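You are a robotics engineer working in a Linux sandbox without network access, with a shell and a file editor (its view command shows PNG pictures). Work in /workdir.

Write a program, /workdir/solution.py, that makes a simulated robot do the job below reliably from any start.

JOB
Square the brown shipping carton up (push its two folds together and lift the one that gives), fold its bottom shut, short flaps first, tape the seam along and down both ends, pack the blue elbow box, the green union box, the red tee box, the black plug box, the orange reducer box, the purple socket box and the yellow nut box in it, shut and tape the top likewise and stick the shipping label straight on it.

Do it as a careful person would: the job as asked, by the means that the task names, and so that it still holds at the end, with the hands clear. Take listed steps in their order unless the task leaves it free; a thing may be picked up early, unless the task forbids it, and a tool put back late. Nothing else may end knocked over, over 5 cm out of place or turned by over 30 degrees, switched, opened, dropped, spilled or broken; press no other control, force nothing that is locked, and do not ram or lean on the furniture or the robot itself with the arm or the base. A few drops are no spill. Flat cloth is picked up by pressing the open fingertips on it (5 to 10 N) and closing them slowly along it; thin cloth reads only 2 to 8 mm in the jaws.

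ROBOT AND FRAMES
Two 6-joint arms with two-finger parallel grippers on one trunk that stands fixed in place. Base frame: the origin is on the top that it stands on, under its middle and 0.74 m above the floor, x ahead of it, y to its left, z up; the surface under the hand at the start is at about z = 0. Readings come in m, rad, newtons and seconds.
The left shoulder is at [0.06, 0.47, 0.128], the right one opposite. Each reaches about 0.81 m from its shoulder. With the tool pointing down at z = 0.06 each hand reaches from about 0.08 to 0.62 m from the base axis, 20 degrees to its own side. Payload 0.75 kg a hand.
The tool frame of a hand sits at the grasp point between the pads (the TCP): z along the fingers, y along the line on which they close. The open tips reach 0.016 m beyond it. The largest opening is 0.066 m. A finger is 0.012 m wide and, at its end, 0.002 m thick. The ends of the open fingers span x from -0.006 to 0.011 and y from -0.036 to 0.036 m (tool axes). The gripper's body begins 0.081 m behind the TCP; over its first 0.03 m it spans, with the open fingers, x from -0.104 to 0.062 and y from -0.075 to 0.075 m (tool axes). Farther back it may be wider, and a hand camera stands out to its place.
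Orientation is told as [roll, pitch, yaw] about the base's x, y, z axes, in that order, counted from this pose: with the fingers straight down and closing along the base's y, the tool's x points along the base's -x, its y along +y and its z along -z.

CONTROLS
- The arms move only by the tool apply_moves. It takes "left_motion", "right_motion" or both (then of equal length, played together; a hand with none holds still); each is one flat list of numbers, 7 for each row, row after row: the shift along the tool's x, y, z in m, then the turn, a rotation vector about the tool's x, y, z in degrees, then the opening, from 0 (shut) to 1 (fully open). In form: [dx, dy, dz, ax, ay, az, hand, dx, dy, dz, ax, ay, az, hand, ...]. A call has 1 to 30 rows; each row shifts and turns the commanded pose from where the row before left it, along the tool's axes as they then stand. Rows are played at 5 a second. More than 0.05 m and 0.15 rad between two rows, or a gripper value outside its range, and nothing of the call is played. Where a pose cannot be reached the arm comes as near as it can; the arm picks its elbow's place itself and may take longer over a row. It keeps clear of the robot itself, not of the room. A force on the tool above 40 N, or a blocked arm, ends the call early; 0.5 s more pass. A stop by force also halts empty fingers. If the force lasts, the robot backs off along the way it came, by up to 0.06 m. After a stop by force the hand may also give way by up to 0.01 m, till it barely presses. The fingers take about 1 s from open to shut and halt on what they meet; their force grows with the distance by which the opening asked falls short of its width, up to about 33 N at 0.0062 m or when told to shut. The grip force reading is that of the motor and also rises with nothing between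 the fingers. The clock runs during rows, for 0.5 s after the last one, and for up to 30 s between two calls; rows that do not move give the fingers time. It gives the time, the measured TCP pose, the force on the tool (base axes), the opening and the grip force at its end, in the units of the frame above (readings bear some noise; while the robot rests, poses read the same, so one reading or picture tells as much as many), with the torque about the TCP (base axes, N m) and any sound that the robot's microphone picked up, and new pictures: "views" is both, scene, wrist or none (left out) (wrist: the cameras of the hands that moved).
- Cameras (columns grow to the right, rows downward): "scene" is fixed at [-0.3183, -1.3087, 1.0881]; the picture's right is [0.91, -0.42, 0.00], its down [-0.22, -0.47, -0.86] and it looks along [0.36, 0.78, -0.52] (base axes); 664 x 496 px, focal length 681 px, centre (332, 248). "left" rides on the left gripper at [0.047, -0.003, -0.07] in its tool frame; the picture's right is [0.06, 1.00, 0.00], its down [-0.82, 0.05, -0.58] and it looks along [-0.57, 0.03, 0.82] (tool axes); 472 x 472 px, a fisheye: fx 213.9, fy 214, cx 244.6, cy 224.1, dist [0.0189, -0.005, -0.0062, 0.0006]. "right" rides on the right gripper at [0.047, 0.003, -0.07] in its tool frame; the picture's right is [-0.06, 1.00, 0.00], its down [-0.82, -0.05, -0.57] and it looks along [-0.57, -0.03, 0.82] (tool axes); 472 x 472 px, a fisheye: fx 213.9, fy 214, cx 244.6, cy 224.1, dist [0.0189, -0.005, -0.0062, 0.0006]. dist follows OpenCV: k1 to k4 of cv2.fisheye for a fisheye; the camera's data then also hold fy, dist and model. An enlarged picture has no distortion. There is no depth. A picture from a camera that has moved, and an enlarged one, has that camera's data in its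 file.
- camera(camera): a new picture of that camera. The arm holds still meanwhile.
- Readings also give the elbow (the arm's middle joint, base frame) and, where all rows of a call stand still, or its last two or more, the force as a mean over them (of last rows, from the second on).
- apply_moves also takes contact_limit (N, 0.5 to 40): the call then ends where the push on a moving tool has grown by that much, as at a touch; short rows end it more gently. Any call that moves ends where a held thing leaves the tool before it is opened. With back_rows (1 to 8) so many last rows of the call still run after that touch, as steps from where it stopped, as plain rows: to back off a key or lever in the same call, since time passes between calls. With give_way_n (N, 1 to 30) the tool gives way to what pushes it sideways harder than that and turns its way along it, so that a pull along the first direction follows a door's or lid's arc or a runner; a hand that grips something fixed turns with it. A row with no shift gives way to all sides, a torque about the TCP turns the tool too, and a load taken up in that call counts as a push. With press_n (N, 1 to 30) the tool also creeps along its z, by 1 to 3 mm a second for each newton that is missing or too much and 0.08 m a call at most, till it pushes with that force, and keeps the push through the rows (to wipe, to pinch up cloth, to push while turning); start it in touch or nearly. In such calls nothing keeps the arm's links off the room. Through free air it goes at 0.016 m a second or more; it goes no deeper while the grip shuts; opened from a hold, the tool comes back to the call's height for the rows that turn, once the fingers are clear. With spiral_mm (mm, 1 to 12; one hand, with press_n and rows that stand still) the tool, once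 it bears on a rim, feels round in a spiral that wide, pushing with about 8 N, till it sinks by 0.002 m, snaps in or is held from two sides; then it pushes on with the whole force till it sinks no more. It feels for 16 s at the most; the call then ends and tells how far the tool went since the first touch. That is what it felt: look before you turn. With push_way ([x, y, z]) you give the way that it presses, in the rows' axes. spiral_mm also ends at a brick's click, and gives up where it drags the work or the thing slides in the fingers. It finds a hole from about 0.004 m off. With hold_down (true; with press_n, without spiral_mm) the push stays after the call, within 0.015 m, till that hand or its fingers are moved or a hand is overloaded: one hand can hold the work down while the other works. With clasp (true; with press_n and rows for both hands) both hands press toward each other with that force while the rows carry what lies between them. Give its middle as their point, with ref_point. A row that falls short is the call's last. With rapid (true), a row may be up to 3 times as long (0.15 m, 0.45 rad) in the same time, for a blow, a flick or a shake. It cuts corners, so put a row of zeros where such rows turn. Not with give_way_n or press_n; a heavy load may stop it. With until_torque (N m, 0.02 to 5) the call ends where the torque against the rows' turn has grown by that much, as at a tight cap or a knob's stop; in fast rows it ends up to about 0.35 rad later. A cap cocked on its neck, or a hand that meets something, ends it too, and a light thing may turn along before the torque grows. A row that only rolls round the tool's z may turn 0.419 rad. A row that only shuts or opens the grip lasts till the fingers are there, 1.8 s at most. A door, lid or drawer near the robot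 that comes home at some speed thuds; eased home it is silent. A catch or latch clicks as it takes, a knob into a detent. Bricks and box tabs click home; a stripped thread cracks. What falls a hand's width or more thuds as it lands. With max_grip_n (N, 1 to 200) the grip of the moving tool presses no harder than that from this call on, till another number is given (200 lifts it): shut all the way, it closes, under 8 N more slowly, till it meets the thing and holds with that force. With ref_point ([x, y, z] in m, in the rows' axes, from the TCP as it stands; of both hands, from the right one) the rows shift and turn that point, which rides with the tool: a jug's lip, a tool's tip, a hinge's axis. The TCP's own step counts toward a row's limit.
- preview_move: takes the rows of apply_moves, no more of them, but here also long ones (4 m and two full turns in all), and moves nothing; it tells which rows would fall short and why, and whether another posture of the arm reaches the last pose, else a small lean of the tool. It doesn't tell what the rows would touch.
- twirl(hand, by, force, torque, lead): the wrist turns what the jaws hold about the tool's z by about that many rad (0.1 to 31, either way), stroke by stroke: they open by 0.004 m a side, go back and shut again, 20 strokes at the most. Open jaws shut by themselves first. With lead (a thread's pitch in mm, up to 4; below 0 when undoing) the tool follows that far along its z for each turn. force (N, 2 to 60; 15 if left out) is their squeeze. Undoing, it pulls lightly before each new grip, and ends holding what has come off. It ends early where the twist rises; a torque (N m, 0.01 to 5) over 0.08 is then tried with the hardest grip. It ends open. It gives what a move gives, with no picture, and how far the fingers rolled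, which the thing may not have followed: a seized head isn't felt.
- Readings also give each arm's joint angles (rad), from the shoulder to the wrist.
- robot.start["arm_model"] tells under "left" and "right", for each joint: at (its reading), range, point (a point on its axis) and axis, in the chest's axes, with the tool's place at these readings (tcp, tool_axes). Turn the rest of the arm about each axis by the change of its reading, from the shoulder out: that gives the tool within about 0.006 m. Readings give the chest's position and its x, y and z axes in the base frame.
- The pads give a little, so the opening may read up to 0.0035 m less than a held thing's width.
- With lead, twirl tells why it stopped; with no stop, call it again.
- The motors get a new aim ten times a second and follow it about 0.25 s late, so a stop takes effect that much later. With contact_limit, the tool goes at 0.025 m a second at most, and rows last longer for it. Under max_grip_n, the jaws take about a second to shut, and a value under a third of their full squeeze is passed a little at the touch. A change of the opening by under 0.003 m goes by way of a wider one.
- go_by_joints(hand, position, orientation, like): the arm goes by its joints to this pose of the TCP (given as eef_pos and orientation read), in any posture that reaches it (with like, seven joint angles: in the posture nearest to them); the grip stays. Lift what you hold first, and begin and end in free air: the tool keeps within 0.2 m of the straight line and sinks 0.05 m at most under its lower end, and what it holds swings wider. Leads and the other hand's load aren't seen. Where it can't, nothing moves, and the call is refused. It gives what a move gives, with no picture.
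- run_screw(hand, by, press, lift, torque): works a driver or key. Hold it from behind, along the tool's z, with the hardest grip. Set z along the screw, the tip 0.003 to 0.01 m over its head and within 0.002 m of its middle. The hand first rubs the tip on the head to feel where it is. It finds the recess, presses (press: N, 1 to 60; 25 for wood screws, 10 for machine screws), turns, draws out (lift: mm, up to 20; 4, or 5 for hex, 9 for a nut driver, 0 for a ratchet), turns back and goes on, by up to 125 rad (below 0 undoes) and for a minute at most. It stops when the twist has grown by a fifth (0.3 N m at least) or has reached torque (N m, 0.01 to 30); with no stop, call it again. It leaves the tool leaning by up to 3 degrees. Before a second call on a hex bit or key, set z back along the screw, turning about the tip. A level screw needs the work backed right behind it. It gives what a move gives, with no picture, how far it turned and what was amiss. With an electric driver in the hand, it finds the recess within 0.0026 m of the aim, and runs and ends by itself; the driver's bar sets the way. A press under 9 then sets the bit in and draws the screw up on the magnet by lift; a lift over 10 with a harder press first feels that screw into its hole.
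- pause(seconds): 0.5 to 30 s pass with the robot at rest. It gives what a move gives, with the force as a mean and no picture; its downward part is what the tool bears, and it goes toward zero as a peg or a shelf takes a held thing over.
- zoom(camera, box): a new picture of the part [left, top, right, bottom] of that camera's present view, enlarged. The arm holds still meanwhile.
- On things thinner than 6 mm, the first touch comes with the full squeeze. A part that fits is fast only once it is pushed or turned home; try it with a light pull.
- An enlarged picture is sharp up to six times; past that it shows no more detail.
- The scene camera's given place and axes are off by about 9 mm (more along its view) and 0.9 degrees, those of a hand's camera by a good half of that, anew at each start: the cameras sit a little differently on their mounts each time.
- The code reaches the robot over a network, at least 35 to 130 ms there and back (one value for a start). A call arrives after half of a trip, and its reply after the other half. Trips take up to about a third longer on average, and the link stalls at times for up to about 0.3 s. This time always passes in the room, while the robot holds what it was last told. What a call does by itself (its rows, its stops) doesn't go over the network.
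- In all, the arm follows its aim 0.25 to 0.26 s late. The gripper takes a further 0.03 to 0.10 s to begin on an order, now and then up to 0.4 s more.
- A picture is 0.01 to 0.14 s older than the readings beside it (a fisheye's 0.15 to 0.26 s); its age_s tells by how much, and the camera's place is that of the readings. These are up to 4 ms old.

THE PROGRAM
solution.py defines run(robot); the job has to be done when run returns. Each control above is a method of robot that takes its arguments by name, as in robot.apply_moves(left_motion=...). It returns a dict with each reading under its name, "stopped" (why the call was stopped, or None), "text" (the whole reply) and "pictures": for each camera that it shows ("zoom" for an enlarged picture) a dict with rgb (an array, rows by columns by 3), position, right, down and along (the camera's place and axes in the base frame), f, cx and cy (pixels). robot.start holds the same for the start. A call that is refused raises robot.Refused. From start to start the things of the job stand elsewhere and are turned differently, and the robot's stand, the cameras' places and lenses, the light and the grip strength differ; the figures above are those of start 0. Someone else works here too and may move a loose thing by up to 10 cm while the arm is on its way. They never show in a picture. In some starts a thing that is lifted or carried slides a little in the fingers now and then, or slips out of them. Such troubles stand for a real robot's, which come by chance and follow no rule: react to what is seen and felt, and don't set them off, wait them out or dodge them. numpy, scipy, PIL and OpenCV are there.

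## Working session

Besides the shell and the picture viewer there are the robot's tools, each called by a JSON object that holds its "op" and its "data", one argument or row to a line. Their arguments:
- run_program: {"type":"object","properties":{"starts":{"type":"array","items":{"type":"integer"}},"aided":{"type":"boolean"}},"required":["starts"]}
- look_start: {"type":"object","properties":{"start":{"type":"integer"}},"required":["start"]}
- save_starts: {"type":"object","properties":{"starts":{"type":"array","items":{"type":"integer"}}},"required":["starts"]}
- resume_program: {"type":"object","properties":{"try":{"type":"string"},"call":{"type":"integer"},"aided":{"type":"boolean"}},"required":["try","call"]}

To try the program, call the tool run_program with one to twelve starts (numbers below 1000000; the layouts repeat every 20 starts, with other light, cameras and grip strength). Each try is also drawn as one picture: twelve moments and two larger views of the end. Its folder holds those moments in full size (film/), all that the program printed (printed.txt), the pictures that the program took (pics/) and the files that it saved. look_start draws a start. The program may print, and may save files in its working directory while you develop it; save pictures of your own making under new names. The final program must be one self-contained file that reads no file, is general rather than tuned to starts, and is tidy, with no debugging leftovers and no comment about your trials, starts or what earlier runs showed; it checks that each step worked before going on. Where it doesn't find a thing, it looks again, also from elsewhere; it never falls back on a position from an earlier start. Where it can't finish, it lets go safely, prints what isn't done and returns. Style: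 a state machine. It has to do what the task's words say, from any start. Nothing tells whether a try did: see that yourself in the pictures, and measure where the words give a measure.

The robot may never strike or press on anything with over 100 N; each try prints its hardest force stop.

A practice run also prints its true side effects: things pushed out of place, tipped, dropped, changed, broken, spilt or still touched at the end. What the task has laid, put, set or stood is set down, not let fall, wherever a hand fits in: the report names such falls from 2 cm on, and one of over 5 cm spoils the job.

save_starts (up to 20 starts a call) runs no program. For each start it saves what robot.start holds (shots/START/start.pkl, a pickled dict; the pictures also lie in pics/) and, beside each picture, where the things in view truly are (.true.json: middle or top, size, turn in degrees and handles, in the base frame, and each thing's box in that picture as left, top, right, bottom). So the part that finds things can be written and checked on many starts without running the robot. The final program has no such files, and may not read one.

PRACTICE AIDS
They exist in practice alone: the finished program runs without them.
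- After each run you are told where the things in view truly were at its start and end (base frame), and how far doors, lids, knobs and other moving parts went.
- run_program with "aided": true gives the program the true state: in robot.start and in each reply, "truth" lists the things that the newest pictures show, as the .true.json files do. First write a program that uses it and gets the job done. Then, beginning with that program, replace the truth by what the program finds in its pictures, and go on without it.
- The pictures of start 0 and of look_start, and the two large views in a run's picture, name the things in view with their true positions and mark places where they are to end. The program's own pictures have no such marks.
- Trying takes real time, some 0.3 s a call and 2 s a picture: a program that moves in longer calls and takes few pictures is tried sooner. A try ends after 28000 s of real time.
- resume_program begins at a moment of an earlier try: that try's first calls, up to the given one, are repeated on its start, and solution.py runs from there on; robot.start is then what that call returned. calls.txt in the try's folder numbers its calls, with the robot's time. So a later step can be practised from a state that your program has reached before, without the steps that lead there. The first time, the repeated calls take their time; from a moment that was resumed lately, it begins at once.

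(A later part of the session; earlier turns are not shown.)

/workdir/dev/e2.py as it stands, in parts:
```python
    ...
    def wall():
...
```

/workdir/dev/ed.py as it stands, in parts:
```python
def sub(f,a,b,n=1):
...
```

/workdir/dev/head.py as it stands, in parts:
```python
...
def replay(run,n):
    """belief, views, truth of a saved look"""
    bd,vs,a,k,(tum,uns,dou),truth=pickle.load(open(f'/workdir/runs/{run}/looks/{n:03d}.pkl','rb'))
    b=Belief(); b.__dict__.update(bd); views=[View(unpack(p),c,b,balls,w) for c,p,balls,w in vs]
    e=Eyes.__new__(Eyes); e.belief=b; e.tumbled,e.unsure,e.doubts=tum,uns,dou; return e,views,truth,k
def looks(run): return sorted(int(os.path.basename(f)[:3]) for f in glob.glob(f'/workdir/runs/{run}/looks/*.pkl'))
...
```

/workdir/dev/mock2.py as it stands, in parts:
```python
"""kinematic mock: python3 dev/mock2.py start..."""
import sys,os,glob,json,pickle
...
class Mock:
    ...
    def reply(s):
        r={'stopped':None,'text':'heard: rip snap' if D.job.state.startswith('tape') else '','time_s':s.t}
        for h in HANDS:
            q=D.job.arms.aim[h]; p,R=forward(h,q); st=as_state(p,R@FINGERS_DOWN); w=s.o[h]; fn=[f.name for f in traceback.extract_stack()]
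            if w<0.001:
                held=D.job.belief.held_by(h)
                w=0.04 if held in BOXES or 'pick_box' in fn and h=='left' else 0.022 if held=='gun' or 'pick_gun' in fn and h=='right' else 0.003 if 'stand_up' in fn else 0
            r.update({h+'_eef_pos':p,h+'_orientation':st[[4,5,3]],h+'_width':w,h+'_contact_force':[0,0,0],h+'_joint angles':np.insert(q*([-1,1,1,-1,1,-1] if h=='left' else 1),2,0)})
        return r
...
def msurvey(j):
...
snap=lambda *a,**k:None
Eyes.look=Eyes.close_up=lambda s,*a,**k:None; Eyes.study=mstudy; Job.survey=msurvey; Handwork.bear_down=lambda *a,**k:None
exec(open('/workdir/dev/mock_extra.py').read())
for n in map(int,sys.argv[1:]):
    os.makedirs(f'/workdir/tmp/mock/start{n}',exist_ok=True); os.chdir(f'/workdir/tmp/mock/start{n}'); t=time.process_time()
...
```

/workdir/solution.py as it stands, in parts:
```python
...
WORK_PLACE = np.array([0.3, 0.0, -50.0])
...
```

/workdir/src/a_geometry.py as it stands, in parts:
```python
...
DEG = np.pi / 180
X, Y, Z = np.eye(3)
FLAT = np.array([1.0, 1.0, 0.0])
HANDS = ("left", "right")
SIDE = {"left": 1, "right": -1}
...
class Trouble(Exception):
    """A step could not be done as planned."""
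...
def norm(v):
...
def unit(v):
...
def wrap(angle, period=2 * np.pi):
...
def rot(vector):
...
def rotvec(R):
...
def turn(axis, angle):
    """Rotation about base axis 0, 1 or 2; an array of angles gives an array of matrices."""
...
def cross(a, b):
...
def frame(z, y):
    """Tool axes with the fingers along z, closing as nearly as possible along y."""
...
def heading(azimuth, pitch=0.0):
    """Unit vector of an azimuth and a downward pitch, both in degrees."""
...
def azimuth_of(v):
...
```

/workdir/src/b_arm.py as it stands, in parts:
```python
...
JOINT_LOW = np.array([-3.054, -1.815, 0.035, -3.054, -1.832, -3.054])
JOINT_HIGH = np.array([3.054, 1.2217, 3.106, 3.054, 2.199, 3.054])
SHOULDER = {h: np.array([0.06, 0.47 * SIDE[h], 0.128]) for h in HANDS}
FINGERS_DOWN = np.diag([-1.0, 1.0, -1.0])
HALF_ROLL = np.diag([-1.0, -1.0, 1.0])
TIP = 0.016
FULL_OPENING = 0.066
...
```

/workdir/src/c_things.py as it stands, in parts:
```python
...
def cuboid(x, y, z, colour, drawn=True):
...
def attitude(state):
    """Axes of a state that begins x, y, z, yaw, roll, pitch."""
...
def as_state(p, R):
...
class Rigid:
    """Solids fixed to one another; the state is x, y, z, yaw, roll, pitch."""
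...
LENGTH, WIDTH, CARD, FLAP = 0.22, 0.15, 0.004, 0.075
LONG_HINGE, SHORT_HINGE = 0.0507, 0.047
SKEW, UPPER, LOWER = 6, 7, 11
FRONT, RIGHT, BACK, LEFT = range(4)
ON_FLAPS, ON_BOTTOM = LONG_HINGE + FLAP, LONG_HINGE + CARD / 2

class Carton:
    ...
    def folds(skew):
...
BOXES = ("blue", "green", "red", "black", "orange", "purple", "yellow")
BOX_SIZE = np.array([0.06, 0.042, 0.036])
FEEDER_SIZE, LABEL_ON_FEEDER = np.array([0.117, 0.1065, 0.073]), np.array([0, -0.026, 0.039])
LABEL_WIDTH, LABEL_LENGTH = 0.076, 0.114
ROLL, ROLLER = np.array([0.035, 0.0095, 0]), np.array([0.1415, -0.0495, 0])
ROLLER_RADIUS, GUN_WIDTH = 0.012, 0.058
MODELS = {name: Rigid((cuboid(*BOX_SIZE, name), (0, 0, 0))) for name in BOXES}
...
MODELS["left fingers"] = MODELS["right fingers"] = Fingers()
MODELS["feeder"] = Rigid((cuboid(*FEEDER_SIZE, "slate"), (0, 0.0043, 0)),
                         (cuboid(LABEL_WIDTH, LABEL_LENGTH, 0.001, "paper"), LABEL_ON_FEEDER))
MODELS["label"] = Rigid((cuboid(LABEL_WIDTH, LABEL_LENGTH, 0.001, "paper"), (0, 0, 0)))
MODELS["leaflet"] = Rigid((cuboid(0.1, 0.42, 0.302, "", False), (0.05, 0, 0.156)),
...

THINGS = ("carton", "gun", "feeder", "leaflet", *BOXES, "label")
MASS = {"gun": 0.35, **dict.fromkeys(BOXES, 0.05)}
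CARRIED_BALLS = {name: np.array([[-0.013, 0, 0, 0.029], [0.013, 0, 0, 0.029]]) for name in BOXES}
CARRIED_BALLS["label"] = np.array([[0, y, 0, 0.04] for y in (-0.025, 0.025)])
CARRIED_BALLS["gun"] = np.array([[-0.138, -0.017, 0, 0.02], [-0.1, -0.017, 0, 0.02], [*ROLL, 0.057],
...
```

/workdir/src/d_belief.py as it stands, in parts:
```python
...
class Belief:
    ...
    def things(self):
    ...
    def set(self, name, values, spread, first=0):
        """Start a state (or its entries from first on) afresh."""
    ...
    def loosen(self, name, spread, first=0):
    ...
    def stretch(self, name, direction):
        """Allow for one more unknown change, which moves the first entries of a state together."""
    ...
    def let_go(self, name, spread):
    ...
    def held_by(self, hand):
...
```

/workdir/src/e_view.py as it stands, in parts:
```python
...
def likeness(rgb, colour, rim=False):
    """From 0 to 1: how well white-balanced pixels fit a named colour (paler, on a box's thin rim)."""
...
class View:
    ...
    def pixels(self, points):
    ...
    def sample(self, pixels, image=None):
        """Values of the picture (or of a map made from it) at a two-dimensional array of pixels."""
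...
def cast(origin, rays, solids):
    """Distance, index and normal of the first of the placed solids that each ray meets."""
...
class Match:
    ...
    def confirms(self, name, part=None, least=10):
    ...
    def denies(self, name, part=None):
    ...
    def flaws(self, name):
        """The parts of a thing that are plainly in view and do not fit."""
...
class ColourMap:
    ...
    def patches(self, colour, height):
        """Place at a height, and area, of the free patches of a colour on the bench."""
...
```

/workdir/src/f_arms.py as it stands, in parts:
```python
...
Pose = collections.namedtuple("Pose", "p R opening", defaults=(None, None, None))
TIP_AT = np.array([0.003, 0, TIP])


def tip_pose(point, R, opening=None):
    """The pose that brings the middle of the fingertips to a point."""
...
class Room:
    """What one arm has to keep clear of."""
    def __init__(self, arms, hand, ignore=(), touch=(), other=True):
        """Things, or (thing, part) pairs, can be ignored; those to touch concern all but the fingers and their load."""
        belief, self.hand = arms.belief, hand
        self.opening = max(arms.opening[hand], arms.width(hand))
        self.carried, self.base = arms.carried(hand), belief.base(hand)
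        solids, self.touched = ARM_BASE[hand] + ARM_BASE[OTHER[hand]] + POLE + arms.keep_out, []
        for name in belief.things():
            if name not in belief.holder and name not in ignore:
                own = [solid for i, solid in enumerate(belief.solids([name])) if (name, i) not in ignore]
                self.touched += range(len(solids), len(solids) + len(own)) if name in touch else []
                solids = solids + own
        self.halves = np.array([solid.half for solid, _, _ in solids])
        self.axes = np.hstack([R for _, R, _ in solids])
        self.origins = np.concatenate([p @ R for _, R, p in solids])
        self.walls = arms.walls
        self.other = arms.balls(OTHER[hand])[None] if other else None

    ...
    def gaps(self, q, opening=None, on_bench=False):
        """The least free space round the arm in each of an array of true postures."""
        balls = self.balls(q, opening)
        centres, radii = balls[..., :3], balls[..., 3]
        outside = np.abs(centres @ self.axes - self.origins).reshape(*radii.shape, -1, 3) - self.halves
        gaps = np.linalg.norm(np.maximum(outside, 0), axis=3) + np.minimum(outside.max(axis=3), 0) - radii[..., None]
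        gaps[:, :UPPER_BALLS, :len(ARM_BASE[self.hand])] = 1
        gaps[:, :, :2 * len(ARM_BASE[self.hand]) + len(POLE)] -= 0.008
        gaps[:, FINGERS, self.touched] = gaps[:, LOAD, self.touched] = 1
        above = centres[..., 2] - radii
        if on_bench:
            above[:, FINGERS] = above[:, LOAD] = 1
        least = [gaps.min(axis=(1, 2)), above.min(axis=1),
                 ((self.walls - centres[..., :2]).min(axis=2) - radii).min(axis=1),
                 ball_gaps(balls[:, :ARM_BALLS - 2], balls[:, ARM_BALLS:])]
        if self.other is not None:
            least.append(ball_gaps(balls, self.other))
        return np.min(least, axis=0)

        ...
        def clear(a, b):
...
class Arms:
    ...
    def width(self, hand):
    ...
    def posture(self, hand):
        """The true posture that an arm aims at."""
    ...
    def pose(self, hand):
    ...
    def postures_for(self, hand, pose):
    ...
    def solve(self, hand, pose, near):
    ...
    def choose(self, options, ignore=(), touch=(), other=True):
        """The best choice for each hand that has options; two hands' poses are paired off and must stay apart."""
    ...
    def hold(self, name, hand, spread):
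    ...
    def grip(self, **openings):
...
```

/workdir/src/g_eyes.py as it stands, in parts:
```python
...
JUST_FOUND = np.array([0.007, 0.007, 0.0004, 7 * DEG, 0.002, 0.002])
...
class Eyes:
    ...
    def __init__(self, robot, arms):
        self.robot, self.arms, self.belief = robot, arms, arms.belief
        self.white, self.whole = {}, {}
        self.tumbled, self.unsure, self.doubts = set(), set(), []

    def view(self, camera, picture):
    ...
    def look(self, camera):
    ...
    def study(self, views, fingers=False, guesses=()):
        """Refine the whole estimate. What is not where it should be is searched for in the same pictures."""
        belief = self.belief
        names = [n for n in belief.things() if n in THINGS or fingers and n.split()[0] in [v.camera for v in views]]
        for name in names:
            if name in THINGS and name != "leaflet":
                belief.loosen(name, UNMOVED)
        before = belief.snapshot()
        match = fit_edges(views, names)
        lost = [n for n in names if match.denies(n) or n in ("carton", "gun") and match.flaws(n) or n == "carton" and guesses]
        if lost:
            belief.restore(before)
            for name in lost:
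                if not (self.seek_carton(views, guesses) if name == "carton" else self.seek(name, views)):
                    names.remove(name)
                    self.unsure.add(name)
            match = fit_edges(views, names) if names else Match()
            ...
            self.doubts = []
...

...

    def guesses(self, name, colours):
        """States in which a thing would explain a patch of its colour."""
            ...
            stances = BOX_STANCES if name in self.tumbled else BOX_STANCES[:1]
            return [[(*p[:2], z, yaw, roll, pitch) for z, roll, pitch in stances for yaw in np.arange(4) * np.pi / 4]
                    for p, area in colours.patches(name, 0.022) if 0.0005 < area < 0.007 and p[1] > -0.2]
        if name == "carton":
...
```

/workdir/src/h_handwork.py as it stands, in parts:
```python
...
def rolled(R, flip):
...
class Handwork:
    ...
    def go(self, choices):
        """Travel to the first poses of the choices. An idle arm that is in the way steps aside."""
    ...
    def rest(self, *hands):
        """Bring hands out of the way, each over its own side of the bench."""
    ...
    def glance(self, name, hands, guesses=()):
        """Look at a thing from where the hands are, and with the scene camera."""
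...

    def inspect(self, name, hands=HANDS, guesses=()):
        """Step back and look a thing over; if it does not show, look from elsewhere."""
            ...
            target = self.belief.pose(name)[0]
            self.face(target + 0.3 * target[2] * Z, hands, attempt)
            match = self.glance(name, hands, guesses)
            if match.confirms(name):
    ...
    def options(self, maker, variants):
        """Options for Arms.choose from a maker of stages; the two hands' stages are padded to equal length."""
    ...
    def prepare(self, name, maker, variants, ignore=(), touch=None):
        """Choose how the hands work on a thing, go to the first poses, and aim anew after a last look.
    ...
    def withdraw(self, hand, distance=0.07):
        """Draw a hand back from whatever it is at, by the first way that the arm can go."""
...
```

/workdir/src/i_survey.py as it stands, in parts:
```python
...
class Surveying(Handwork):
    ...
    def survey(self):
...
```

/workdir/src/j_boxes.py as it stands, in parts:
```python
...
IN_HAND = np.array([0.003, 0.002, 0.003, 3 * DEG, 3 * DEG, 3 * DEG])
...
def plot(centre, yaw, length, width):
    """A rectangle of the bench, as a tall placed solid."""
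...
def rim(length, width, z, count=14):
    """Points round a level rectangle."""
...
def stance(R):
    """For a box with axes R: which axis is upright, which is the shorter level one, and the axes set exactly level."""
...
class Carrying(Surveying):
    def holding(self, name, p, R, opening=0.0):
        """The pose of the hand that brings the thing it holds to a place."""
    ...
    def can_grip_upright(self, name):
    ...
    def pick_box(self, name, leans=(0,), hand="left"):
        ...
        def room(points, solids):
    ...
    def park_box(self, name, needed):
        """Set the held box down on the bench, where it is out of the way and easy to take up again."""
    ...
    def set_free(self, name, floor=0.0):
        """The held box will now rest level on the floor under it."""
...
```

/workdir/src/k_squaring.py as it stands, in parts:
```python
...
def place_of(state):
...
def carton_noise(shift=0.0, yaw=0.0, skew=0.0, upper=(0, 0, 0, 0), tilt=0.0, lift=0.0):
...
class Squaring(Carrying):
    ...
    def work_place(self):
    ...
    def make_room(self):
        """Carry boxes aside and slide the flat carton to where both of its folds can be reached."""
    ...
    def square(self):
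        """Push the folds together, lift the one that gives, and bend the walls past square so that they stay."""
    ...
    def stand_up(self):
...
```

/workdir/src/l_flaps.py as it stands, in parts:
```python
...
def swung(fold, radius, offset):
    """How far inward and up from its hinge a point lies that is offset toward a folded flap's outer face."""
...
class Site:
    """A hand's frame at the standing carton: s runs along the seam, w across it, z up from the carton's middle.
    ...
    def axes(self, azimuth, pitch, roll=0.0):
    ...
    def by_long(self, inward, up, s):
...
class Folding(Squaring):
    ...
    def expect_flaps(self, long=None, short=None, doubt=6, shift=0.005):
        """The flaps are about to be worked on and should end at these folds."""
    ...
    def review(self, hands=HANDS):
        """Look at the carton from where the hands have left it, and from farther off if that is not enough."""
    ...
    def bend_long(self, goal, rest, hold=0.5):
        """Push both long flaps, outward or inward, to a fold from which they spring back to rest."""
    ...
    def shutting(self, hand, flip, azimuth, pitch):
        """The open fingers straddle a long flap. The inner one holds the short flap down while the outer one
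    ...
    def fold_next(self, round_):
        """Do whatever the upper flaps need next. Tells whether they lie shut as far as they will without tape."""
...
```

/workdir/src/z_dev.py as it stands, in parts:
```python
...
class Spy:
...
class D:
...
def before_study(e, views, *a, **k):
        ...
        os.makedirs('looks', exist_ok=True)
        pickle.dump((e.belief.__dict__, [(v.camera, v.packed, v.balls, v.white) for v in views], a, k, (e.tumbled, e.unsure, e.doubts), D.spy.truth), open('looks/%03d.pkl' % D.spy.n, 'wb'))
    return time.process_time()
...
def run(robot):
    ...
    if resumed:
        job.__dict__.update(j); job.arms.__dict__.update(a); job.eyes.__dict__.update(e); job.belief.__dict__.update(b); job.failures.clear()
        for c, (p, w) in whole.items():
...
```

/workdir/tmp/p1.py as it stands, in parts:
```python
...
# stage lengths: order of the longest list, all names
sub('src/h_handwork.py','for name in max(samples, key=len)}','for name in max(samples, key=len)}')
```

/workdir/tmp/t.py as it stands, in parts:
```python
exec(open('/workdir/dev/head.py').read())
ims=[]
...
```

View /workdir/tmp/m1.png

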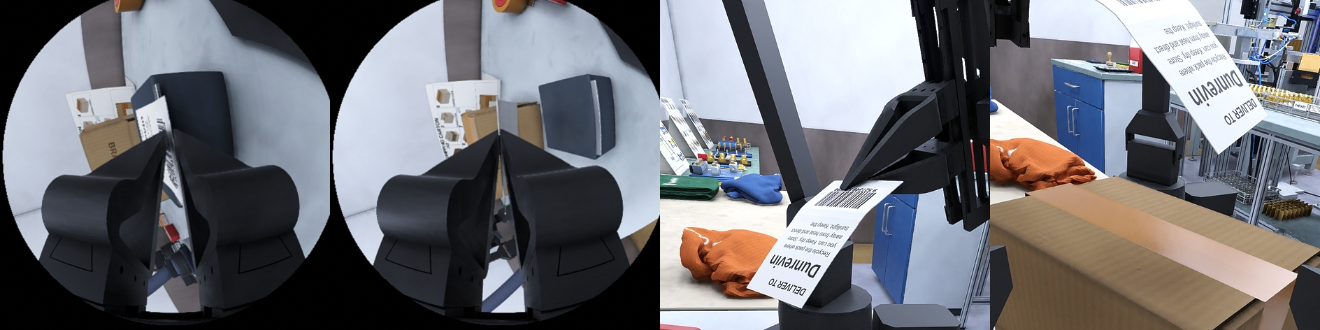

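```bash
cd /workdir; cat > src/m_tape.py <<'EOF'
# ---------------------------------------------------------------- taping

GUN_GRIP, GUN_OPENING, HANDLE = np.array([-0.053, -0.017, 0]), 0.046, 0.024
GUN_IN_HAND = turn(1, 25 * DEG) @ FINGERS_DOWN @ HALF_ROLL
GUN_UPRIGHT = np.column_stack([-Z, X, -Y])
GUN_TURNS = [(abs(turned) / 40 + 0.2 * (tip < 0), turned, tip) for turned in (0, 4, -4, 8, -8, 13, -13) for tip in (40, -40)]


class Taping(Folding):
    def gun_grip(self, hand, turned, tip):
        """Take the lying gun by its handle. It is tipped onto its edge at once, where its weight cannot twist it."""
        p, G = self.belief.pose("gun")
        R, point = turn(2, turned * DEG) @ G @ GUN_IN_HAND, p + G @ GUN_GRIP
        return {"hover": [Pose(point - 0.1 * R[:, 2], R, GUN_OPENING)],
                "down": [Pose(point - back * R[:, 2], R, GUN_OPENING) for back in (0.04, 0)],
                "lift": self.gun_lift(Pose(point, R, 0.0), G, tip)}

    @staticmethod
    def gun_lift(pose, G, tip):
        tipped = rot(G[:, 0] * tip * DEG) @ rot(np.sign(G[2, 2]) * G[:, 1] * 8 * DEG) @ pose.R
        return [Pose(pose.p + 0.004 * Z, pose.R, 0.0), Pose(pose.p + 0.06 * Z, tipped, 0.0), Pose(pose.p + 0.14 * Z, tipped, 0.0)]

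    def pick_gun(self):
        arms, belief = self.arms, self.belief
        self.inspect("gun", ["right"])
        script = self.prepare("gun", self.gun_grip, {"right": GUN_TURNS})
        if "gun" not in self.dropped and (self.gun_home is None or norm(belief.pose("gun")[0] - self.gun_left_at) > 0.025):
            self.gun_home = belief.pose("gun")
        script.run("down", step=0.015, slack=0.008)
        arms.grip(right=0.0)
        if not HANDLE - 0.006 < arms.width("right") < HANDLE + 0.003:
            arms.grip(right=GUN_OPENING)
            belief.loosen("gun", JUST_FOUND)
            raise Trouble("the gun's handle was missed")
        arms.hold("gun", "right", np.zeros(6))
        belief.set("gun", as_state(-GUN_IN_HAND.T @ GUN_GRIP, GUN_IN_HAND.T), [0.003, 0.0005, 0.002, 0.004, 0.01, 0.01])
        script.run("lift", step=0.015)

    def doubt_gun(self, angle):
        """The gun can pivot between the pads."""
        state = self.belief["gun"]
        self.belief.loosen("gun", [0.002, 0, 0.002])
        self.belief.stretch("gun", np.r_[cross(Y, state[:3]), 0, 0, 1] * angle * DEG)

    def gun_return(self, hand, turned, tip):
        p, G = self.gun_home
        G = turn(2, turned * DEG) @ G
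        place = self.holding("gun", p, G)
        lift = self.gun_lift(place, G, tip)
        return {"hover": lift[2:], "down": lift[1::-1] + [place], "open": [place._replace(opening=GUN_OPENING)] * 2,
                "leave": [Pose(place.p - 0.1 * place.R[:, 2], place.R, GUN_OPENING)]}

    def put_gun_back(self):
        belief = self.belief
        choices = self.arms.choose(self.options(self.gun_return, {"right": GUN_TURNS}), other=False)
        self.go(choices)
        self.doubt_gun(6)
        self.glance("gun", ["right"])
        turned, tip = choices["right"].option[2]
        script = self.script(self.gun_return, {"right": (turned, tip)})
        script.run("down", step=0.015)
        belief.let_go("gun", JUST_FOUND)
        belief.set("gun", as_state(self.gun_home[0], turn(2, turned * DEG) @ self.gun_home[1]), JUST_FOUND)
        script.run("open", "leave", step=0.02)
        if not self.glance("gun", ["right"]).confirms("gun"):
            self.inspect("gun", ["right"])
        self.gun_left_at = belief.pose("gun")[0]
        self.dropped.discard("gun")

    def stroking(self, hand, flip=0, azimuth=0, aside=0):
        """The roller runs up the far end, along the seam and down the near end, where the blade cuts the tape.
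        The left hand first holds the flaps shut, and then the carton down."""
        site = self.site("left")
        if hand == "right":
            def at(s, z, tilt=0):
                G = site.R @ turn(1, -tilt * DEG) @ GUN_UPRIGHT
                return self.holding("gun", site.top(s, 0, ROLLER_RADIUS + 0.001 + z) - G @ ROLLER, G)

            return {"hover": [at(0.19, 0.06)], "hold": [], "lower": [at(0.16, 0), at(0.15, -0.052)],
                    "touch": [at(0.126, -0.052), at(0.104, -0.052)], "climb": [at(0.106, -0.02), at(0.112, -0.006)],
                    "edge": [at(0.112, 0.003), at(0.1, 0), at(0.075, -0.012)], "aside": [],
                    "along": [at(-0.08, -0.012)], "anchor": [],
                    "over": [at(-0.105, -0.012, 12), at(-0.12, -0.011, 18)],
                    "tilt": [at(-0.127, -0.013, 28), at(-0.125, -0.016, 42), at(-0.116, -0.022, 55)],
                    "down": [at(-0.11, -0.04, 56), at(-0.11, -0.07, 56)],
                    "cut": [at(-0.11, -0.07, 34), at(-0.16, -0.06, 40), at(-0.16, 0.04, 20)],
                    "leave": [at(-0.12, 0.09, 5)]}
        first = np.clip(self.folds()[0].min(), 42, 90)

        def across(fold, lift=0.0):
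            inward, up = swung(fold, 0.055, 0.003)
            return tip_pose(site.by_long(HALF, up + lift + 0.005, 0), site.axes(azimuth, 60, 180 * flip),
                            min(FULL_OPENING, 2 * (HALF - inward) - 0.003))

        def beside(z, out=0.0):
            return tip_pose(site.top(0.02, 0.058 + out, z), site.axes(aside, 45, 180 * flip), 0.0)

        return {"hover": [across(first, 0.05)],
                "hold": [across(first, 0.01), across(first), across((first + 90) / 2), across(90), across(90, -0.012)],
                "aside": [across(90, 0.02), across(90, 0.06), beside(0.07, 0.06)],
                "anchor": [beside(0.02), beside(-0.013)], "leave": [beside(0.06, 0.05)]}

    STROKES = {"right": [(0,)], "left": [(abs(azimuth) / 80 + abs(aside + 50) / 80, flip, azimuth, aside)
                                         for flip in (0, 1) for azimuth in (0, -12) for aside in (-50, -62, -38)]}

    def tape(self):
        arms = self.arms
        self.doubt_gun(8)
        script = self.prepare("carton", self.stroking, self.STROKES, UPPER_FLAPS)
        self.expect_flaps(long=90, short=89, doubt=1, shift=0.006)
        script.run("hold", step=0.01, slack=0.02)
        script.run("lower", step=0.02, slack=0.015)
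        arms.heard = ""
        script.run("touch", "climb", "edge", step=0.008)
        script.run("aside", step=0.02)
        script.run("along", "anchor", "over", "tilt", "down", step=0.008)
        script.run("cut", step=0.016)
        script.run("leave", step=0.02)
        self.review()
        if "rip" not in arms.heard or "snap" not in arms.heard or self.folds()[0].min() < 80:
            raise Trouble("the tape did not take")


EOF
cat > src/n_turning.py <<'EOF'
# ---------------------------------------------------------------- moving the carton between both hands

CARTON_PARTS = [("carton", part) for part in range(12)]
TURNING_PLACE = np.array([0.31, -0.04, 0.23])
CLASP_BELOW, CLASP_PITCH, SQUEEZE = 0.011, 44, 0.01


class Turning(Taping):
    def clasping(self, hand, flip, slant, way):
        """The open fingertips press on both end walls and carry the carton to its place, rolling it over on the way."""
        state, goal = self.belief["carton"], self.goal_place
        first, azimuth = state[:3] - CLASP_BELOW * Z * (1 if state[2] > 0.09 else -1), state[3] / DEG
        last = np.r_[goal[:2], ON_BOTTOM + CLASP_BELOW if way else first[2]]

        def at(middle, azimuth, pitch=CLASP_PITCH, roll=0.0, gap=-SQUEEZE):
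            site = Site(np.r_[middle, azimuth * DEG], hand)
            R = rot(heading(azimuth) * slant * DEG) @ site.axes(0, pitch, roll * SIDE[hand] + 180 * flip)
            return tip_pose(site.point(-END - CARD / 2 - gap - 0.006 * np.sin(pitch * DEG), 0, 0), R, FULL_OPENING)

        def toward(low, azimuth, t, share, roll):
            return at(low + t * (TURNING_PLACE - low), azimuth + t * (-85 - azimuth), share * CLASP_PITCH, roll)

        swing, turned = ((0, 1), (0.3, 1), (0.6, 1), (1, 0.9), (1, 0.45)), 180 * way
        if way:
            carry = ([toward(first + 0.09 * Z, azimuth, t, share, 0) for t, share in swing]
                     + [at(TURNING_PLACE, -85, 0, way * roll) for roll in range(0, 181, 20)]
                     + [toward(last + 0.075 * Z, goal[2], t, share, turned) for t, share in swing[::-1]])
        else:
            carry = [at(first + t * (last - first) + 0.008 * Z, azimuth + t * wrap(goal[2] - azimuth, 360)) for t in (0, 0.5, 1)]
        return {"hover": [at(first + 0.05 * Z, azimuth, gap=0.035)], "meet": [at(first, azimuth, gap=0.02)],
                "squeeze": [at(first, azimuth)], "carry": carry, "down": [at(last - 0.004 * Z, goal[2], roll=turned)],
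                "leave": [at(last, goal[2], roll=turned, gap=0.018), at(last + 0.07 * Z, goal[2], roll=turned, gap=0.035)]}

    def carry_carton(self, ways):
        """Bring the carton to its place: rolled over by one of the ways (1, -1), or as it stands (0)."""
        belief = self.belief
        self.goal_place = self.work_place()
        rated = []
        for way in ways:
            variants = dict.fromkeys(HANDS, [(abs(slant) / 200, flip, slant, way)
                                             for flip in (0, 1) for slant in (0, 20, -20, 35, -35, 50, -50)])
            try:
                choices = self.arms.choose(self.options(self.clasping, variants), CARTON_PARTS + self.packed, other=False)
            except Trouble:
                continue
            rated.append((min(choice.score for choice in choices.values()), variants))
        if not rated:
            raise Trouble("the hands cannot clasp the carton")
        script = self.prepare("carton", self.clasping, max(rated, key=lambda r: r[0])[1], CARTON_PARTS + self.packed)
        script.run("meet", step=0.016, slack=0.012)
        script.run("squeeze", step=0.008)
        before = belief["carton"].copy()
        after = np.r_[self.goal_place[:2], before[2], self.goal_place[2] * DEG, 0, 0, before[SKEW:]]
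        if ways != (0,):
            after[[2, SKEW]], after[UPPER:] = (ON_BOTTOM, np.pi - before[SKEW]), np.r_[np.zeros(4), np.full(4, 90 * DEG)]
        belief.set("carton", after, np.r_[carton_noise(0.008, 4, 1.5, [1.5] * 4, 0.2, 0.001), np.full(4, 0.01)])
        self.eyes.doubts = [before]
        for name in set(self.packed) & set(belief.things()):
            p, R = belief.pose(name)
            moved = turn(2, after[3] - before[3])
            belief.set(name, as_state(after[:3] + moved @ (p - before[:3]), moved @ R), JUST_FOUND)
        script.run("carry", step=0.016)
        script.run("down", "leave", step=0.012)
        self.inspect("carton")

    def carton_astray(self):
        return norm((place_of(self.belief["carton"]) - self.goal_place) / [0.025, 0.03, 9]) > 1


EOF
cat > src/o_packing.py <<'EOF'
# ---------------------------------------------------------------- packing

SLOTS = [(s, w) for w in (-0.033, 0.033) for s in (0.028, -0.028)]


class Packing(Turning):
    def in_carton(self, name):
        site = self.site("left")
        s, w, _ = (self.belief.pose(name)[0] - site.middle) @ site.R
        return name not in self.belief.holder and name not in self.eyes.unsure and abs(s) < END and abs(w) < HALF

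    def level_at(self, s, w):
        """The height of what lies in the carton under a box that is set down here."""
        site = self.site("left")
        points = site.point(s, w, 0) * FLAT + rim(0.03, 0.046, 1.0, 3) @ site.R.T
        solids = self.belief.solids(self.packed)
        return max([CARTON_FLOOR] + [1 - cast(point, -Z[None], solids)[0][0] for point in points if solids])

    def packing(self, hand, name, slot, lean, righted):
        """Boxes go in across the seam, with the hand's camera over the nearer long wall."""
        site, (s, w) = self.site("left"), slot
        down = frame(-Z, np.sign(w) * site.R[:, 0])
        held = down @ attitude(self.belief[name])
        _, narrow, level = stance(held)
        level = turn(2, wrap(azimuth_of(site.R[:, 0]) - azimuth_of(level[:, narrow]), 180) * DEG) @ level
        R = rot(righted * rotvec(level @ held.T)) @ held
        spot = site.point(s, w, 0) * FLAT
        place = self.holding(name, spot + (self.level_at(s, w) + np.abs(R[2]) @ BOX_SIZE / 2 + 0.003) * Z, R)
        leaning = rot(cross(unit((spot - SHOULDER[hand]) * FLAT), Z) * lean * DEG) @ place.R
        opened = min(FULL_OPENING, self.arms.width(hand) + 0.012)
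        hover, above = Pose(site.middle * FLAT + 0.235 * Z, leaning, 0.0), Pose(place.p * FLAT + 0.15 * Z, place.R, 0.0)
        return {"hover": [hover], "above": [above, Pose(place.p + 0.03 * Z, place.R, 0.0)], "down": [place],
                "open": [place._replace(opening=opened)] * 2,
                "leave": [above._replace(opening=opened), hover._replace(opening=opened)]}

    def pack_box(self, name):
        belief = self.belief
        if name not in belief.holder:
            if name in self.eyes.unsure:
                self.inspect(name, ["left"])
                return
            if not self.can_grip_upright(name):
                self.pick_box(name, leans=(20, -20, 40, -40, 0))
                self.park_box(name, self.carton_plots())
            self.pick_box(name)
        levels = [self.level_at(*slot) for slot in SLOTS]
        variants = [(20 * (level - min(levels)) + 0.02 * k + abs(lean - 20) / 100 + 0.5 * (1 - righted), name, slot, lean, righted)
                    for k, (slot, level) in enumerate(zip(SLOTS, levels)) if level < min(levels) + 0.02
                    for lean in (20, 32) for righted in (1, 0.5, 0)]
        belief.loosen(name, IN_HAND * [1, 0.2, 1, 0.3, 0.3, 3])
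        script = self.prepare("carton", self.packing, {"left": variants}, touch=["carton", *self.packed])
        floor = self.level_at(*script.variants["left"][1])
        script.run("above", step=0.02, slack=0.012)
        script.run("down", step=0.012)
        self.set_free(name, floor)
        script.run("open", "leave", step=0.025)
        if not self.eyes.study([self.eyes.look("left")]).confirms(name):
            self.inspect(name, ["left"], pitch=80)

    def carton_plots(self):
        state = self.belief["carton"]
        return [plot(state, state[3], LENGTH + 0.14, WIDTH + 0.24)]


EOF
cat > src/p_label.py <<'EOF'
# ---------------------------------------------------------------- the label

BITE, LABEL_ASIDE, DROOP = 0.016, 0.028, 38


class Labelling(Packing):
    def label_grip(self, hand, flip, slant, pitch):
        """Pinch the end of the label that stands out from the feeder, and peel it upward."""
        p, R = self.belief.pose("feeder")
        edge = p + R @ (LABEL_ON_FEEDER - LABEL_LENGTH / 2 * Y)
        tool_R = rolled(frame(heading(azimuth_of(R[:, 1]) + slant, pitch), Z), flip)

        def at(inward, up, opening):
            return tip_pose(edge + (BITE + inward) * R[:, 1] + up * Z, tool_R, opening)

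        return {"hover": [at(-0.05, 0.06, 0.033)], "in": [at(-0.035, 0, 0.033), at(0, 0, 0.033)],
                "peel": [at(x, z, 0.0) for x, z in ((-0.005, 0.015), (-0.02, 0.03), (-0.04, 0.05), (-0.04, 0.09), (0, 0.15))]}

    def label_on_feeder(self, views):
        p, R = self.belief.pose("feeder")
        points = p + (LABEL_ON_FEEDER + rim(0.066, 0.1, 0, 6)) @ R.T
        return max(likeness(view.sample(view.pixels(points)[None]), "paper").mean() for view in views) > 0.6

    def pick_label(self):
        arms, belief = self.arms, self.belief
        self.inspect("feeder", ["right"])
        variants = [(abs(slant) / 150 + abs(pitch - 25) / 60, flip, slant, pitch)
                    for flip in (0, 1) for slant in (0, -15, 15, -28, 28, -40) for pitch in (25, 33, 42)]
        script = self.prepare("feeder", self.label_grip, {"right": variants})
        script.run("in", step=0.012, slack=0.008)
        arms.grip(right=0.0)
        p, R = belief.pose("feeder")
        belief.set("label", as_state(p + R @ LABEL_ON_FEEDER, R), np.zeros(6))
        arms.hold("label", "right", IN_HAND)
        script.run("peel", step=0.008)
        if self.label_on_feeder([self.eyes.look("right")]):
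            belief.let_go("label", np.zeros(6))
            belief.absent.add("label")
            raise Trouble("the label stayed on the feeder")
        belief.set("bare feeder", belief["feeder"].copy(), JUST_FOUND)
        belief.absent.add("feeder")

    def sticking(self, hand, side, flip=0, azimuth=0):
        """The right hand lays the label's free end down first; the left one presses it on from end to end."""
        site, w = self.site("left"), side * LABEL_ASIDE
        if hand == "left":
            def press(s, z):
                return tip_pose(site.top(s, w, z), site.axes(azimuth, 60, 180 * flip), 0.02)

            return {"hover": [press(-0.085, 0.11)], "lay": [], "far": [press(-0.045, 0.025), press(-0.045, -0.006)],
                    "middle": [press(-0.045, 0.02), press(-0.005, 0.02), press(-0.005, -0.008)], "open": [], "draw": [],
                    "near": [press(-0.005, 0.025), press(0.04, 0.03), press(0.04, -0.006)],
                    "leave": [press(0.04, 0.03), press(-0.06, 0.12)]}
        flat = site.R @ turn(2, 90 * DEG)

        def at(s, z, opening=0.0):
            return self.holding("label", site.top(s + BITE - LABEL_LENGTH / 2, w, z), flat, opening)

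        return {"hover": [at(0.03, 0.11)], "lay": [at(0.022, 0.07), at(0.036, 0.045), at(0.045, 0.02), at(0.047, 0.009)],
                "open": [at(0.047, 0.013, 0.016)] * 3, "draw": [at(0.07, 0.013, 0.016), at(0.1, 0.013, 0.016), at(0.14, 0.07, 0.016)]}

    def stick_label(self):
        belief = self.belief
        for side in (1, -1):
            variants = {"right": [(0, side)], "left": [(abs(azimuth + 20) / 80, side, flip, azimuth)
                                                       for flip in (0, 1) for azimuth in (-20, -5, -35)]}
            try:
                self.arms.choose(self.options(self.sticking, variants), touch=["carton"])
                break
            except Trouble:
                continue
        script = self.prepare("carton", self.sticking, variants)
        script.run("lay", "far", "middle", step=0.01)
        site = self.site("left")
        belief.let_go("label", np.zeros(6))
        belief.set("label", as_state(site.top(0.006, side * LABEL_ASIDE, 0.001), site.R @ turn(2, 90 * DEG)), JUST_FOUND)
        script.run("open", "draw", step=0.008)
        script.run("near", "leave", step=0.012)


EOF
cat > src/y_job.py <<'EOF'
# ---------------------------------------------------------------- the job

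class Job(Labelling):
    """A state machine: each state does one step, checks it, and names the next state."""

    TRIES = 5

    def __init__(self, robot):
        super().__init__(robot)
        self.state, self.failures, self.rounds = "survey", collections.Counter(), 0
        self.side, self.taped, self.dropped = "bottom", set(), set()
        self.packed, self.goal_place = self.eyes.stowed, WORK_PLACE
        self.gun_home = self.gun_left_at = None

    def do_survey(self):
        self.survey()
        return "make_room"

    def do_make_room(self):
        self.make_room()
        return "square"

    def do_square(self):
        self.square()
        return "stand_up"

    def do_stand_up(self):
        self.stand_up()
        return "fold"

    def do_fold(self):
        self.rounds += 1
        if self.rounds > 14:
            raise Trouble("the flaps do not stay folded")
        if self.carton_astray():
            self.carry_carton((0,))
        elif self.fold_next(self.rounds):
            return "take_gun"
        return "fold"

    def do_take_gun(self):
        self.pick_gun()
        return "return_gun" if self.side in self.taped else "tape"

    def do_tape(self):
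        if "gun" not in self.belief.holder:
            return "take_gun"
        self.tape()
        self.taped.add(self.side)
        return "return_gun"

    def do_return_gun(self):
        if "gun" not in self.belief.holder:
            return "take_gun"
        self.put_gun_back()
        return "turn_over" if self.side == "bottom" else "take_label"

    def do_turn_over(self):
        if self.belief["carton"][2] > 0.09:
            self.carry_carton((1, -1))
            return "turn_over"
        self.side, self.rounds = "top", 0
        self.eyes.floors = (0, CARTON_FLOOR, CARTON_FLOOR + BOX_SIZE[2])
        return "splay"

    def do_splay(self):
        if self.carton_astray():
            self.carry_carton((0,))
        self.bend_long(-85, SPLAYED, hold=10)
        if self.folds()[0].max() > -30:
            raise Trouble("the long flaps do not stay open")
        self.rest("right")
        return "pack"

    def do_pack(self):
        name = next((name for name in BOXES if name not in self.packed), None)
        if name is None:
            self.belief.absent.update(BOXES)
            return "fold"
        if not self.in_carton(name):
            self.pack_box(name)
        if self.in_carton(name):
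            self.packed.append(name)
            self.failures.pop(self.task(), None)
        return "pack"

    def do_take_label(self):
        if self.carton_astray():
            self.carry_carton((0,))
        self.pick_label()
        return "stick_label"

    def do_stick_label(self):
        self.stick_label()
        return "finish"

    def do_finish(self):
        self.rest(*HANDS)
        self.inspect("label")
        self.rest(*HANDS)
        return "done"

    def task(self):
        return f"{self.state} ({self.side})"

    def lose(self, name):
        """A thing has fallen; it may lie anywhere, any way up."""
        hand = self.belief.holder[name]
        self.belief.let_go(name, JUST_FOUND)
        self.belief[name][2] = min(self.belief[name][2], 0.03)
        self.dropped.add(name)
        self.eyes.unsure.add(name)
        self.eyes.tumbled.add(name)
        self.arms.grip(**{hand: FULL_OPENING})

    def recover(self):
        """Get the hands clear after trouble, and doubt what they may have pushed."""
        for h in HANDS:
            if Room(self.arms, h).gaps(self.arms.posture(h))[0] < 0.02:
                self.withdraw(h)
        if "carton" in self.belief:
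            self.belief.loosen("carton", carton_noise(0.005, 3))

    def step(self):
        try:
            self.state = getattr(self, "do_" + self.state)()
        except (Trouble, self.robot.Refused) as trouble:
            self.failures[self.task()] += 1
            print(f"{self.task()}: {trouble}")
            if isinstance(trouble, Slipped):
                self.lose(trouble.name)
            self.recover()
            if self.failures[self.task()] >= self.TRIES:
                print("Not done:", self.state)
                self.state = "done"

    def run(self):
        while self.state != "done":
            self.step()


def run(robot):
    Job(robot).run()
EOF
cat > tmp/p2.py <<'EOF'
import sys; sys.path.insert(0,'dev')
from ed import sub
f='src/c_things.py'
sub(f,'ON_FLAPS, ON_BOTTOM = LONG_HINGE + FLAP, LONG_HINGE + CARD / 2','ON_FLAPS, ON_BOTTOM, CARTON_FLOOR = LONG_HINGE + FLAP, LONG_HINGE + CARD / 2, 2 * CARD')
sub(f,'''MODELS["feeder"] = Rigid((cuboid(*FEEDER_SIZE, "slate"), (0, 0.0043, 0)),
                         (cuboid(LABEL_WIDTH, LABEL_LENGTH, 0.001, "paper"), LABEL_ON_FEEDER))
MODELS["label"] = Rigid((cuboid(LABEL_WIDTH, LABEL_LENGTH, 0.001, "paper"), (0, 0, 0)))''','''FEEDER_BODY, SHEET = (cuboid(*FEEDER_SIZE, "slate"), (0, 0.0043, 0)), cuboid(LABEL_WIDTH, LABEL_LENGTH, 0.001, "paper")
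MODELS["feeder"], MODELS["bare feeder"] = Rigid(FEEDER_BODY, (SHEET, LABEL_ON_FEEDER)), Rigid(FEEDER_BODY)
MODELS["label"] = Rigid((SHEET, (0, 0, 0)))''')
sub(f,'*BOXES, "label")','*BOXES, "label", "bare feeder")')
sub(f,'CARRIED_BALLS["label"] = np.array([[0, y, 0, 0.04] for y in (-0.025, 0.025)])','CARRIED_BALLS["label"] = np.array([[0, -0.025, -0.005, 0.04], [0, 0.015, -0.04, 0.045]])')
f='src/g_eyes.py'
sub(f,"self.tumbled, self.unsure, self.doubts = set(), set(), []","self.tumbled, self.unsure, self.doubts = set(), set(), []\n        self.stowed, self.floors = [], (0,)")
sub(f,'''        lost = [n for n in names if match.denies(n) or n in ("carton", "gun") and match.flaws(n) or n == "carton" and guesses]''','''        lost = [n for n in names if match.denies(n) or n in ("carton", "gun") and match.flaws(n) or n == "carton" and guesses]
        lost = [n for n in lost if n not in self.stowed and n not in belief.holder]''')
sub(f,'''            return [[(*p[:2], z, yaw, roll, pitch) for z, roll, pitch in stances for yaw in np.arange(4) * np.pi / 4]
                    for p, area in colours.patches(name, 0.022) if 0.0005 < area < 0.007 and p[1] > -0.2]''','''            return [[(*p[:2], floor + z, yaw, roll, pitch) for z, roll, pitch in stances for yaw in np.arange(4) * np.pi / 4]
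                    for floor in self.floors for p, area in colours.patches(name, floor + 0.022)
                    if 0.0005 < area < 0.007 and p[1] > -0.2 and (floor == 0 or self.over_carton(p))]''')
sub(f,'''    def guesses(self, name, colours):''','''    def over_carton(self, point):
        p, R = self.belief.pose("carton")
        return (np.abs((point - p) @ R)[:2] < (LENGTH / 2, WIDTH / 2)).all()

    def guesses(self, name, colours):''')
f='src/o_packing.py'
sub(f,'''        site = self.site("left")
        s, w, _ = (self.belief.pose(name)[0] - site.middle) @ site.R
        return name not in self.belief.holder and name not in self.eyes.unsure and abs(s) < END and abs(w) < HALF''','''        return name not in self.belief.holder and name not in self.eyes.unsure and self.eyes.over_carton(self.belief.pose(name)[0])''')
f='src/h_handwork.py'
sub(f,'def inspect(self, name, hands=HANDS, guesses=()):','def inspect(self, name, hands=HANDS, guesses=(), pitch=45):')
sub(f,'hands, attempt)\n            match','hands, attempt, pitch=pitch)\n            match')
f='src/f_arms.py'
sub(f,'''        self.walls = arms.walls
''','''        self.walls, self.has_gun = arms.walls, belief.held_by(hand) == "gun"
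''')
sub(f,'''        if self.other is not None:
            least''','''        if self.has_gun and not on_bench:
            flatness = np.abs(unit(centres[:, -1] - centres[:, -2])[:, 2])
            least.append(0.022 + 0.15 * (GUN_FLATNESS - flatness))
        if self.other is not None:
            least''')
sub(f,'TIP_AT = np.array([0.003, 0, TIP])','TIP_AT = np.array([0.003, 0, TIP])\nGUN_FLATNESS = 0.8  # carried flatter than this, the gun twists out of true by its own weight')
sub('src/z_dev.py','e.tumbled, e.unsure, e.doubts), D','e.tumbled, e.unsure, e.doubts, e.stowed, e.floors), D')
sub('dev/head.py','(tum,uns,dou)','(tum,uns,dou,sto,flo)'); sub('dev/head.py','e.doubts=tum,uns,dou;','e.doubts,e.stowed,e.floors=tum,uns,dou,sto,flo;')
sub('src/z_dev.py','job.failures.clear()','job.failures.clear(); job.eyes.stowed = job.packed')
sub('dev/mock2.py',"D.job.state.startswith('tape')","D.job.state=='tape'")
sub('dev/mock2.py',"Job.survey=msurvey;","Job.survey=msurvey; Job.label_on_feeder=lambda *a:False;")
sub('dev/mock2.py',"h+'_contact_force':[0,0,0]","h+'_contact_force':[0,-25,0]")
sub('dev/mock2.py',"0.022 if held=='gun'","0 if held=='label' else 0.022 if held=='gun'")
EOF
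python3 tmp/p2.py; sed -n '/^def cast/,/^$/p;/^def likeness/,/^$/p' src/e_view.py; ./build.sh dev; python3 dev/mock2.py 4 2>&1 | tail -20
```

```text
def likeness(rgb, colour, rim=False):
    """From 0 to 1: how well white-balanced pixels fit a named colour (paler, on a box's thin rim)."""
    hue, tolerance, dull, vivid, dark, bright = COLOURS[colour]
    if rim and colour in BOXES:
        tolerance, dull, bright = tolerance + 5, dull * 0.45, bright + 0.12
    h, s, v = np.moveaxis(cv2.cvtColor(np.ascontiguousarray(rgb), cv2.COLOR_RGB2HSV), 2, 0)
    fit = ramp(np.abs(wrap(h - hue, 360)), tolerance + 3, tolerance - 3)
    fit *= ramp(s, dull - 0.05, dull + 0.05) * ramp(s, vivid + 0.05, vivid - 0.05)
    return fit * ramp(v, dark - 0.04, dark + 0.04) * ramp(v, bright + 0.06, bright - 0.06)

def cast(origin, rays, solids):
    """Distance, index and normal of the first of the placed solids that each ray meets."""
    depth, index, normal = np.full(len(rays), np.inf), np.full(len(rays), -1), np.zeros((len(rays), 3))
    for i, (solid, R, p) in enumerate(solids):
        away = p - origin
        reach, dist = norm(solid.half), norm(away)
        near = np.flatnonzero(rays @ away > (np.sqrt(dist ** 2 - reach ** 2) if dist > reach else -dist))
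        if len(near):
            t, face = solid.hit(-away @ R, rays[near] @ R)
            nearer = t < depth[near]
            k = near[nearer]
            depth[k], index[k], normal[k] = t[nearer], i, solid.normals[face[nearer]] @ R.T
    return depth, index, normal

3017 solution.py
-- 4 fold (bottom): the left arm has no way to do this
fold (bottom): the left arm has no way to do this
fold (bottom): the left arm has no way to do this
fold (bottom): the left arm has no way to do this
fold (bottom): the left arm has no way to do this
Not done: fold
t111 cpu2 pics13 calls40 {'fold (bottom)': 5}
```

```bash
cd /workdir; python3 - <<'EOF'
s=open('dev/mock2.py').read()
a=s.index("for n in map(int,sys.argv[1:]):")
open('dev/mocklib.py','w').write(s[:a]+'''
def setup(n,place=WORK_PLACE,upright=False,upper=(0,0,0,0)):
    os.makedirs('/workdir/tmp/mock/x',exist_ok=True); os.chdir('/workdir/tmp/mock/x'); D.start=n; D.spy=Spy(Mock(n)); D.job=j=Job(D.spy); msurvey(j); b=j.belief
    for h in HANDS: b[h][:]=0
    b.absent.update(BOXES); j.goal_place=np.array(place,float)
    b.set('carton',np.r_[place[:2],ON_BOTTOM if upright else ON_FLAPS,place[2]*DEG,0,0,88*DEG,np.array(upper)*DEG,np.full(4,90*DEG*upright)],np.full(15,1e-3)); return j
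def why(j,h,stages,ignore=(),touch=('carton',)):
    a=j.arms; names=[(n,k) for n,ps in stages.items() for k in range(len(ps))]; poses=[p for ps in stages.values() for p in ps]; room=Room(a,h,ignore,touch,other=False); out=[]
    for q in a.postures_for(h,poses[0]):
        path=[q]
        for p in poses[1:]:
            path.append(a.solve(h,p,path[-1]))
            if path[-1] is None: break
        if path[-1] is None: out.append('lost@%s%d'%names[len(path)-1]); continue
        P=np.array(path); m=np.minimum(P-JOINT_LOW,JOINT_HIGH-P); m[:,2]=np.minimum(m[:,2],P[:,2]-0.3); m=np.column_stack([m,np.abs(P[:,4])-0.06]); i,k=np.unravel_index(m.argmin(),m.shape)
        g=room.gaps(P,np.array([p.opening or 0 for p in poses]),True); out.append('m%.2f j%d@%s%d g%d@%s%d'%(m.min(),k,*names[i],g.min()*1000,*names[g.argmin()]))
    return ' | '.join(out) or 'out of reach'
''')
open('dev/mock2.py','w').write('exec(open("/workdir/dev/mocklib.py").read())\n'+s[a:])
EOF
cat > tmp/f1.py <<'EOF'
exec(open("/workdir/dev/mocklib.py").read())
for up in (False,True):
  for place in ((0.3,0,-50),(0.3,0,-65),(0.3,0,-80)):
    j=setup(4,place,up,(0,46,0,46)); print(up,place)
    for h in HANDS:
        for flip in (0,1): print('  ',h,flip,why(j,h,j.shutting(h,flip,0,38),UPPER_FLAPS))
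EOF
python3 tmp/f1.py
```

```text
False (0.3, 0, -50)
   left 0 m0.27 j6@long3 g-18@hover0 | lost@swing0
   left 1 lost@swing0 | m0.17 j3@leave2 g-20@hover0
   right 0 m0.39 j5@close2 g16@long3 | m0.16 j4@hover0 g16@long3
   right 1 m0.53 j4@hover0 g27@long3 | m0.16 j4@hover0 g27@long3
False (0.3, 0, -65)
   left 0 m0.22 j6@long3 g7@hover0 | lost@swing3
   left 1 lost@swing3 | m0.18 j3@swing4 g7@hover0
   right 0 m0.53 j5@close2 g16@long3 | m0.44 j4@hover0 g16@long3
   right 1 m0.57 j5@short0 g27@long3 | m0.44 j4@hover0 g27@long3
False (0.3, 0, -80)
   left 0 m0.48 j6@long3 g16@long3 | m-0.08 j5@swing5 g16@long3
   left 1 m-0.08 j5@swing5 g27@long3 | m0.47 j6@long3 g27@long3
   right 0 m0.73 j5@close2 g16@long3 | m0.31 j5@short0 g16@long3
   right 1 m0.32 j5@short0 g27@long3 | m0.71 j5@close2 g27@long3
True (0.3, 0, -50)
   left 0 m0.08 j6@short4 g-2@hover0 | lost@short3
   left 1 lost@short3 | m0.06 j6@short4 g-4@hover0
   right 0 m0.22 j5@close2 g16@long3 | m0.30 j4@hover0 g16@long3
   right 1 m0.67 j4@hover0 g27@long3 | m0.21 j5@close2 g27@long3
True (0.3, 0, -65)
   left 0 m0.06 j6@long3 g16@long3 | lost@swing4
   left 1 lost@swing4 | m0.06 j6@long3 g21@hover0
   right 0 m0.31 j5@close2 g16@long3 | m0.58 j4@hover0 g16@long3
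   right 1 m0.78 j5@short0 g27@long3 | m0.30 j5@close2 g27@long3
True (0.3, 0, -80)
   left 0 m0.37 j6@long3 g16@long3 | m0.25 j5@swing5 g16@long3
   left 1 m0.27 j5@swing5 g27@long3 | m0.37 j6@long3 g27@long3
   right 0 m0.44 j5@close2 g16@long3 | m0.58 j5@short0 g16@long3
   right 1 m0.59 j5@short0 g27@long3 | m0.43 j5@close2 g27@long3
```

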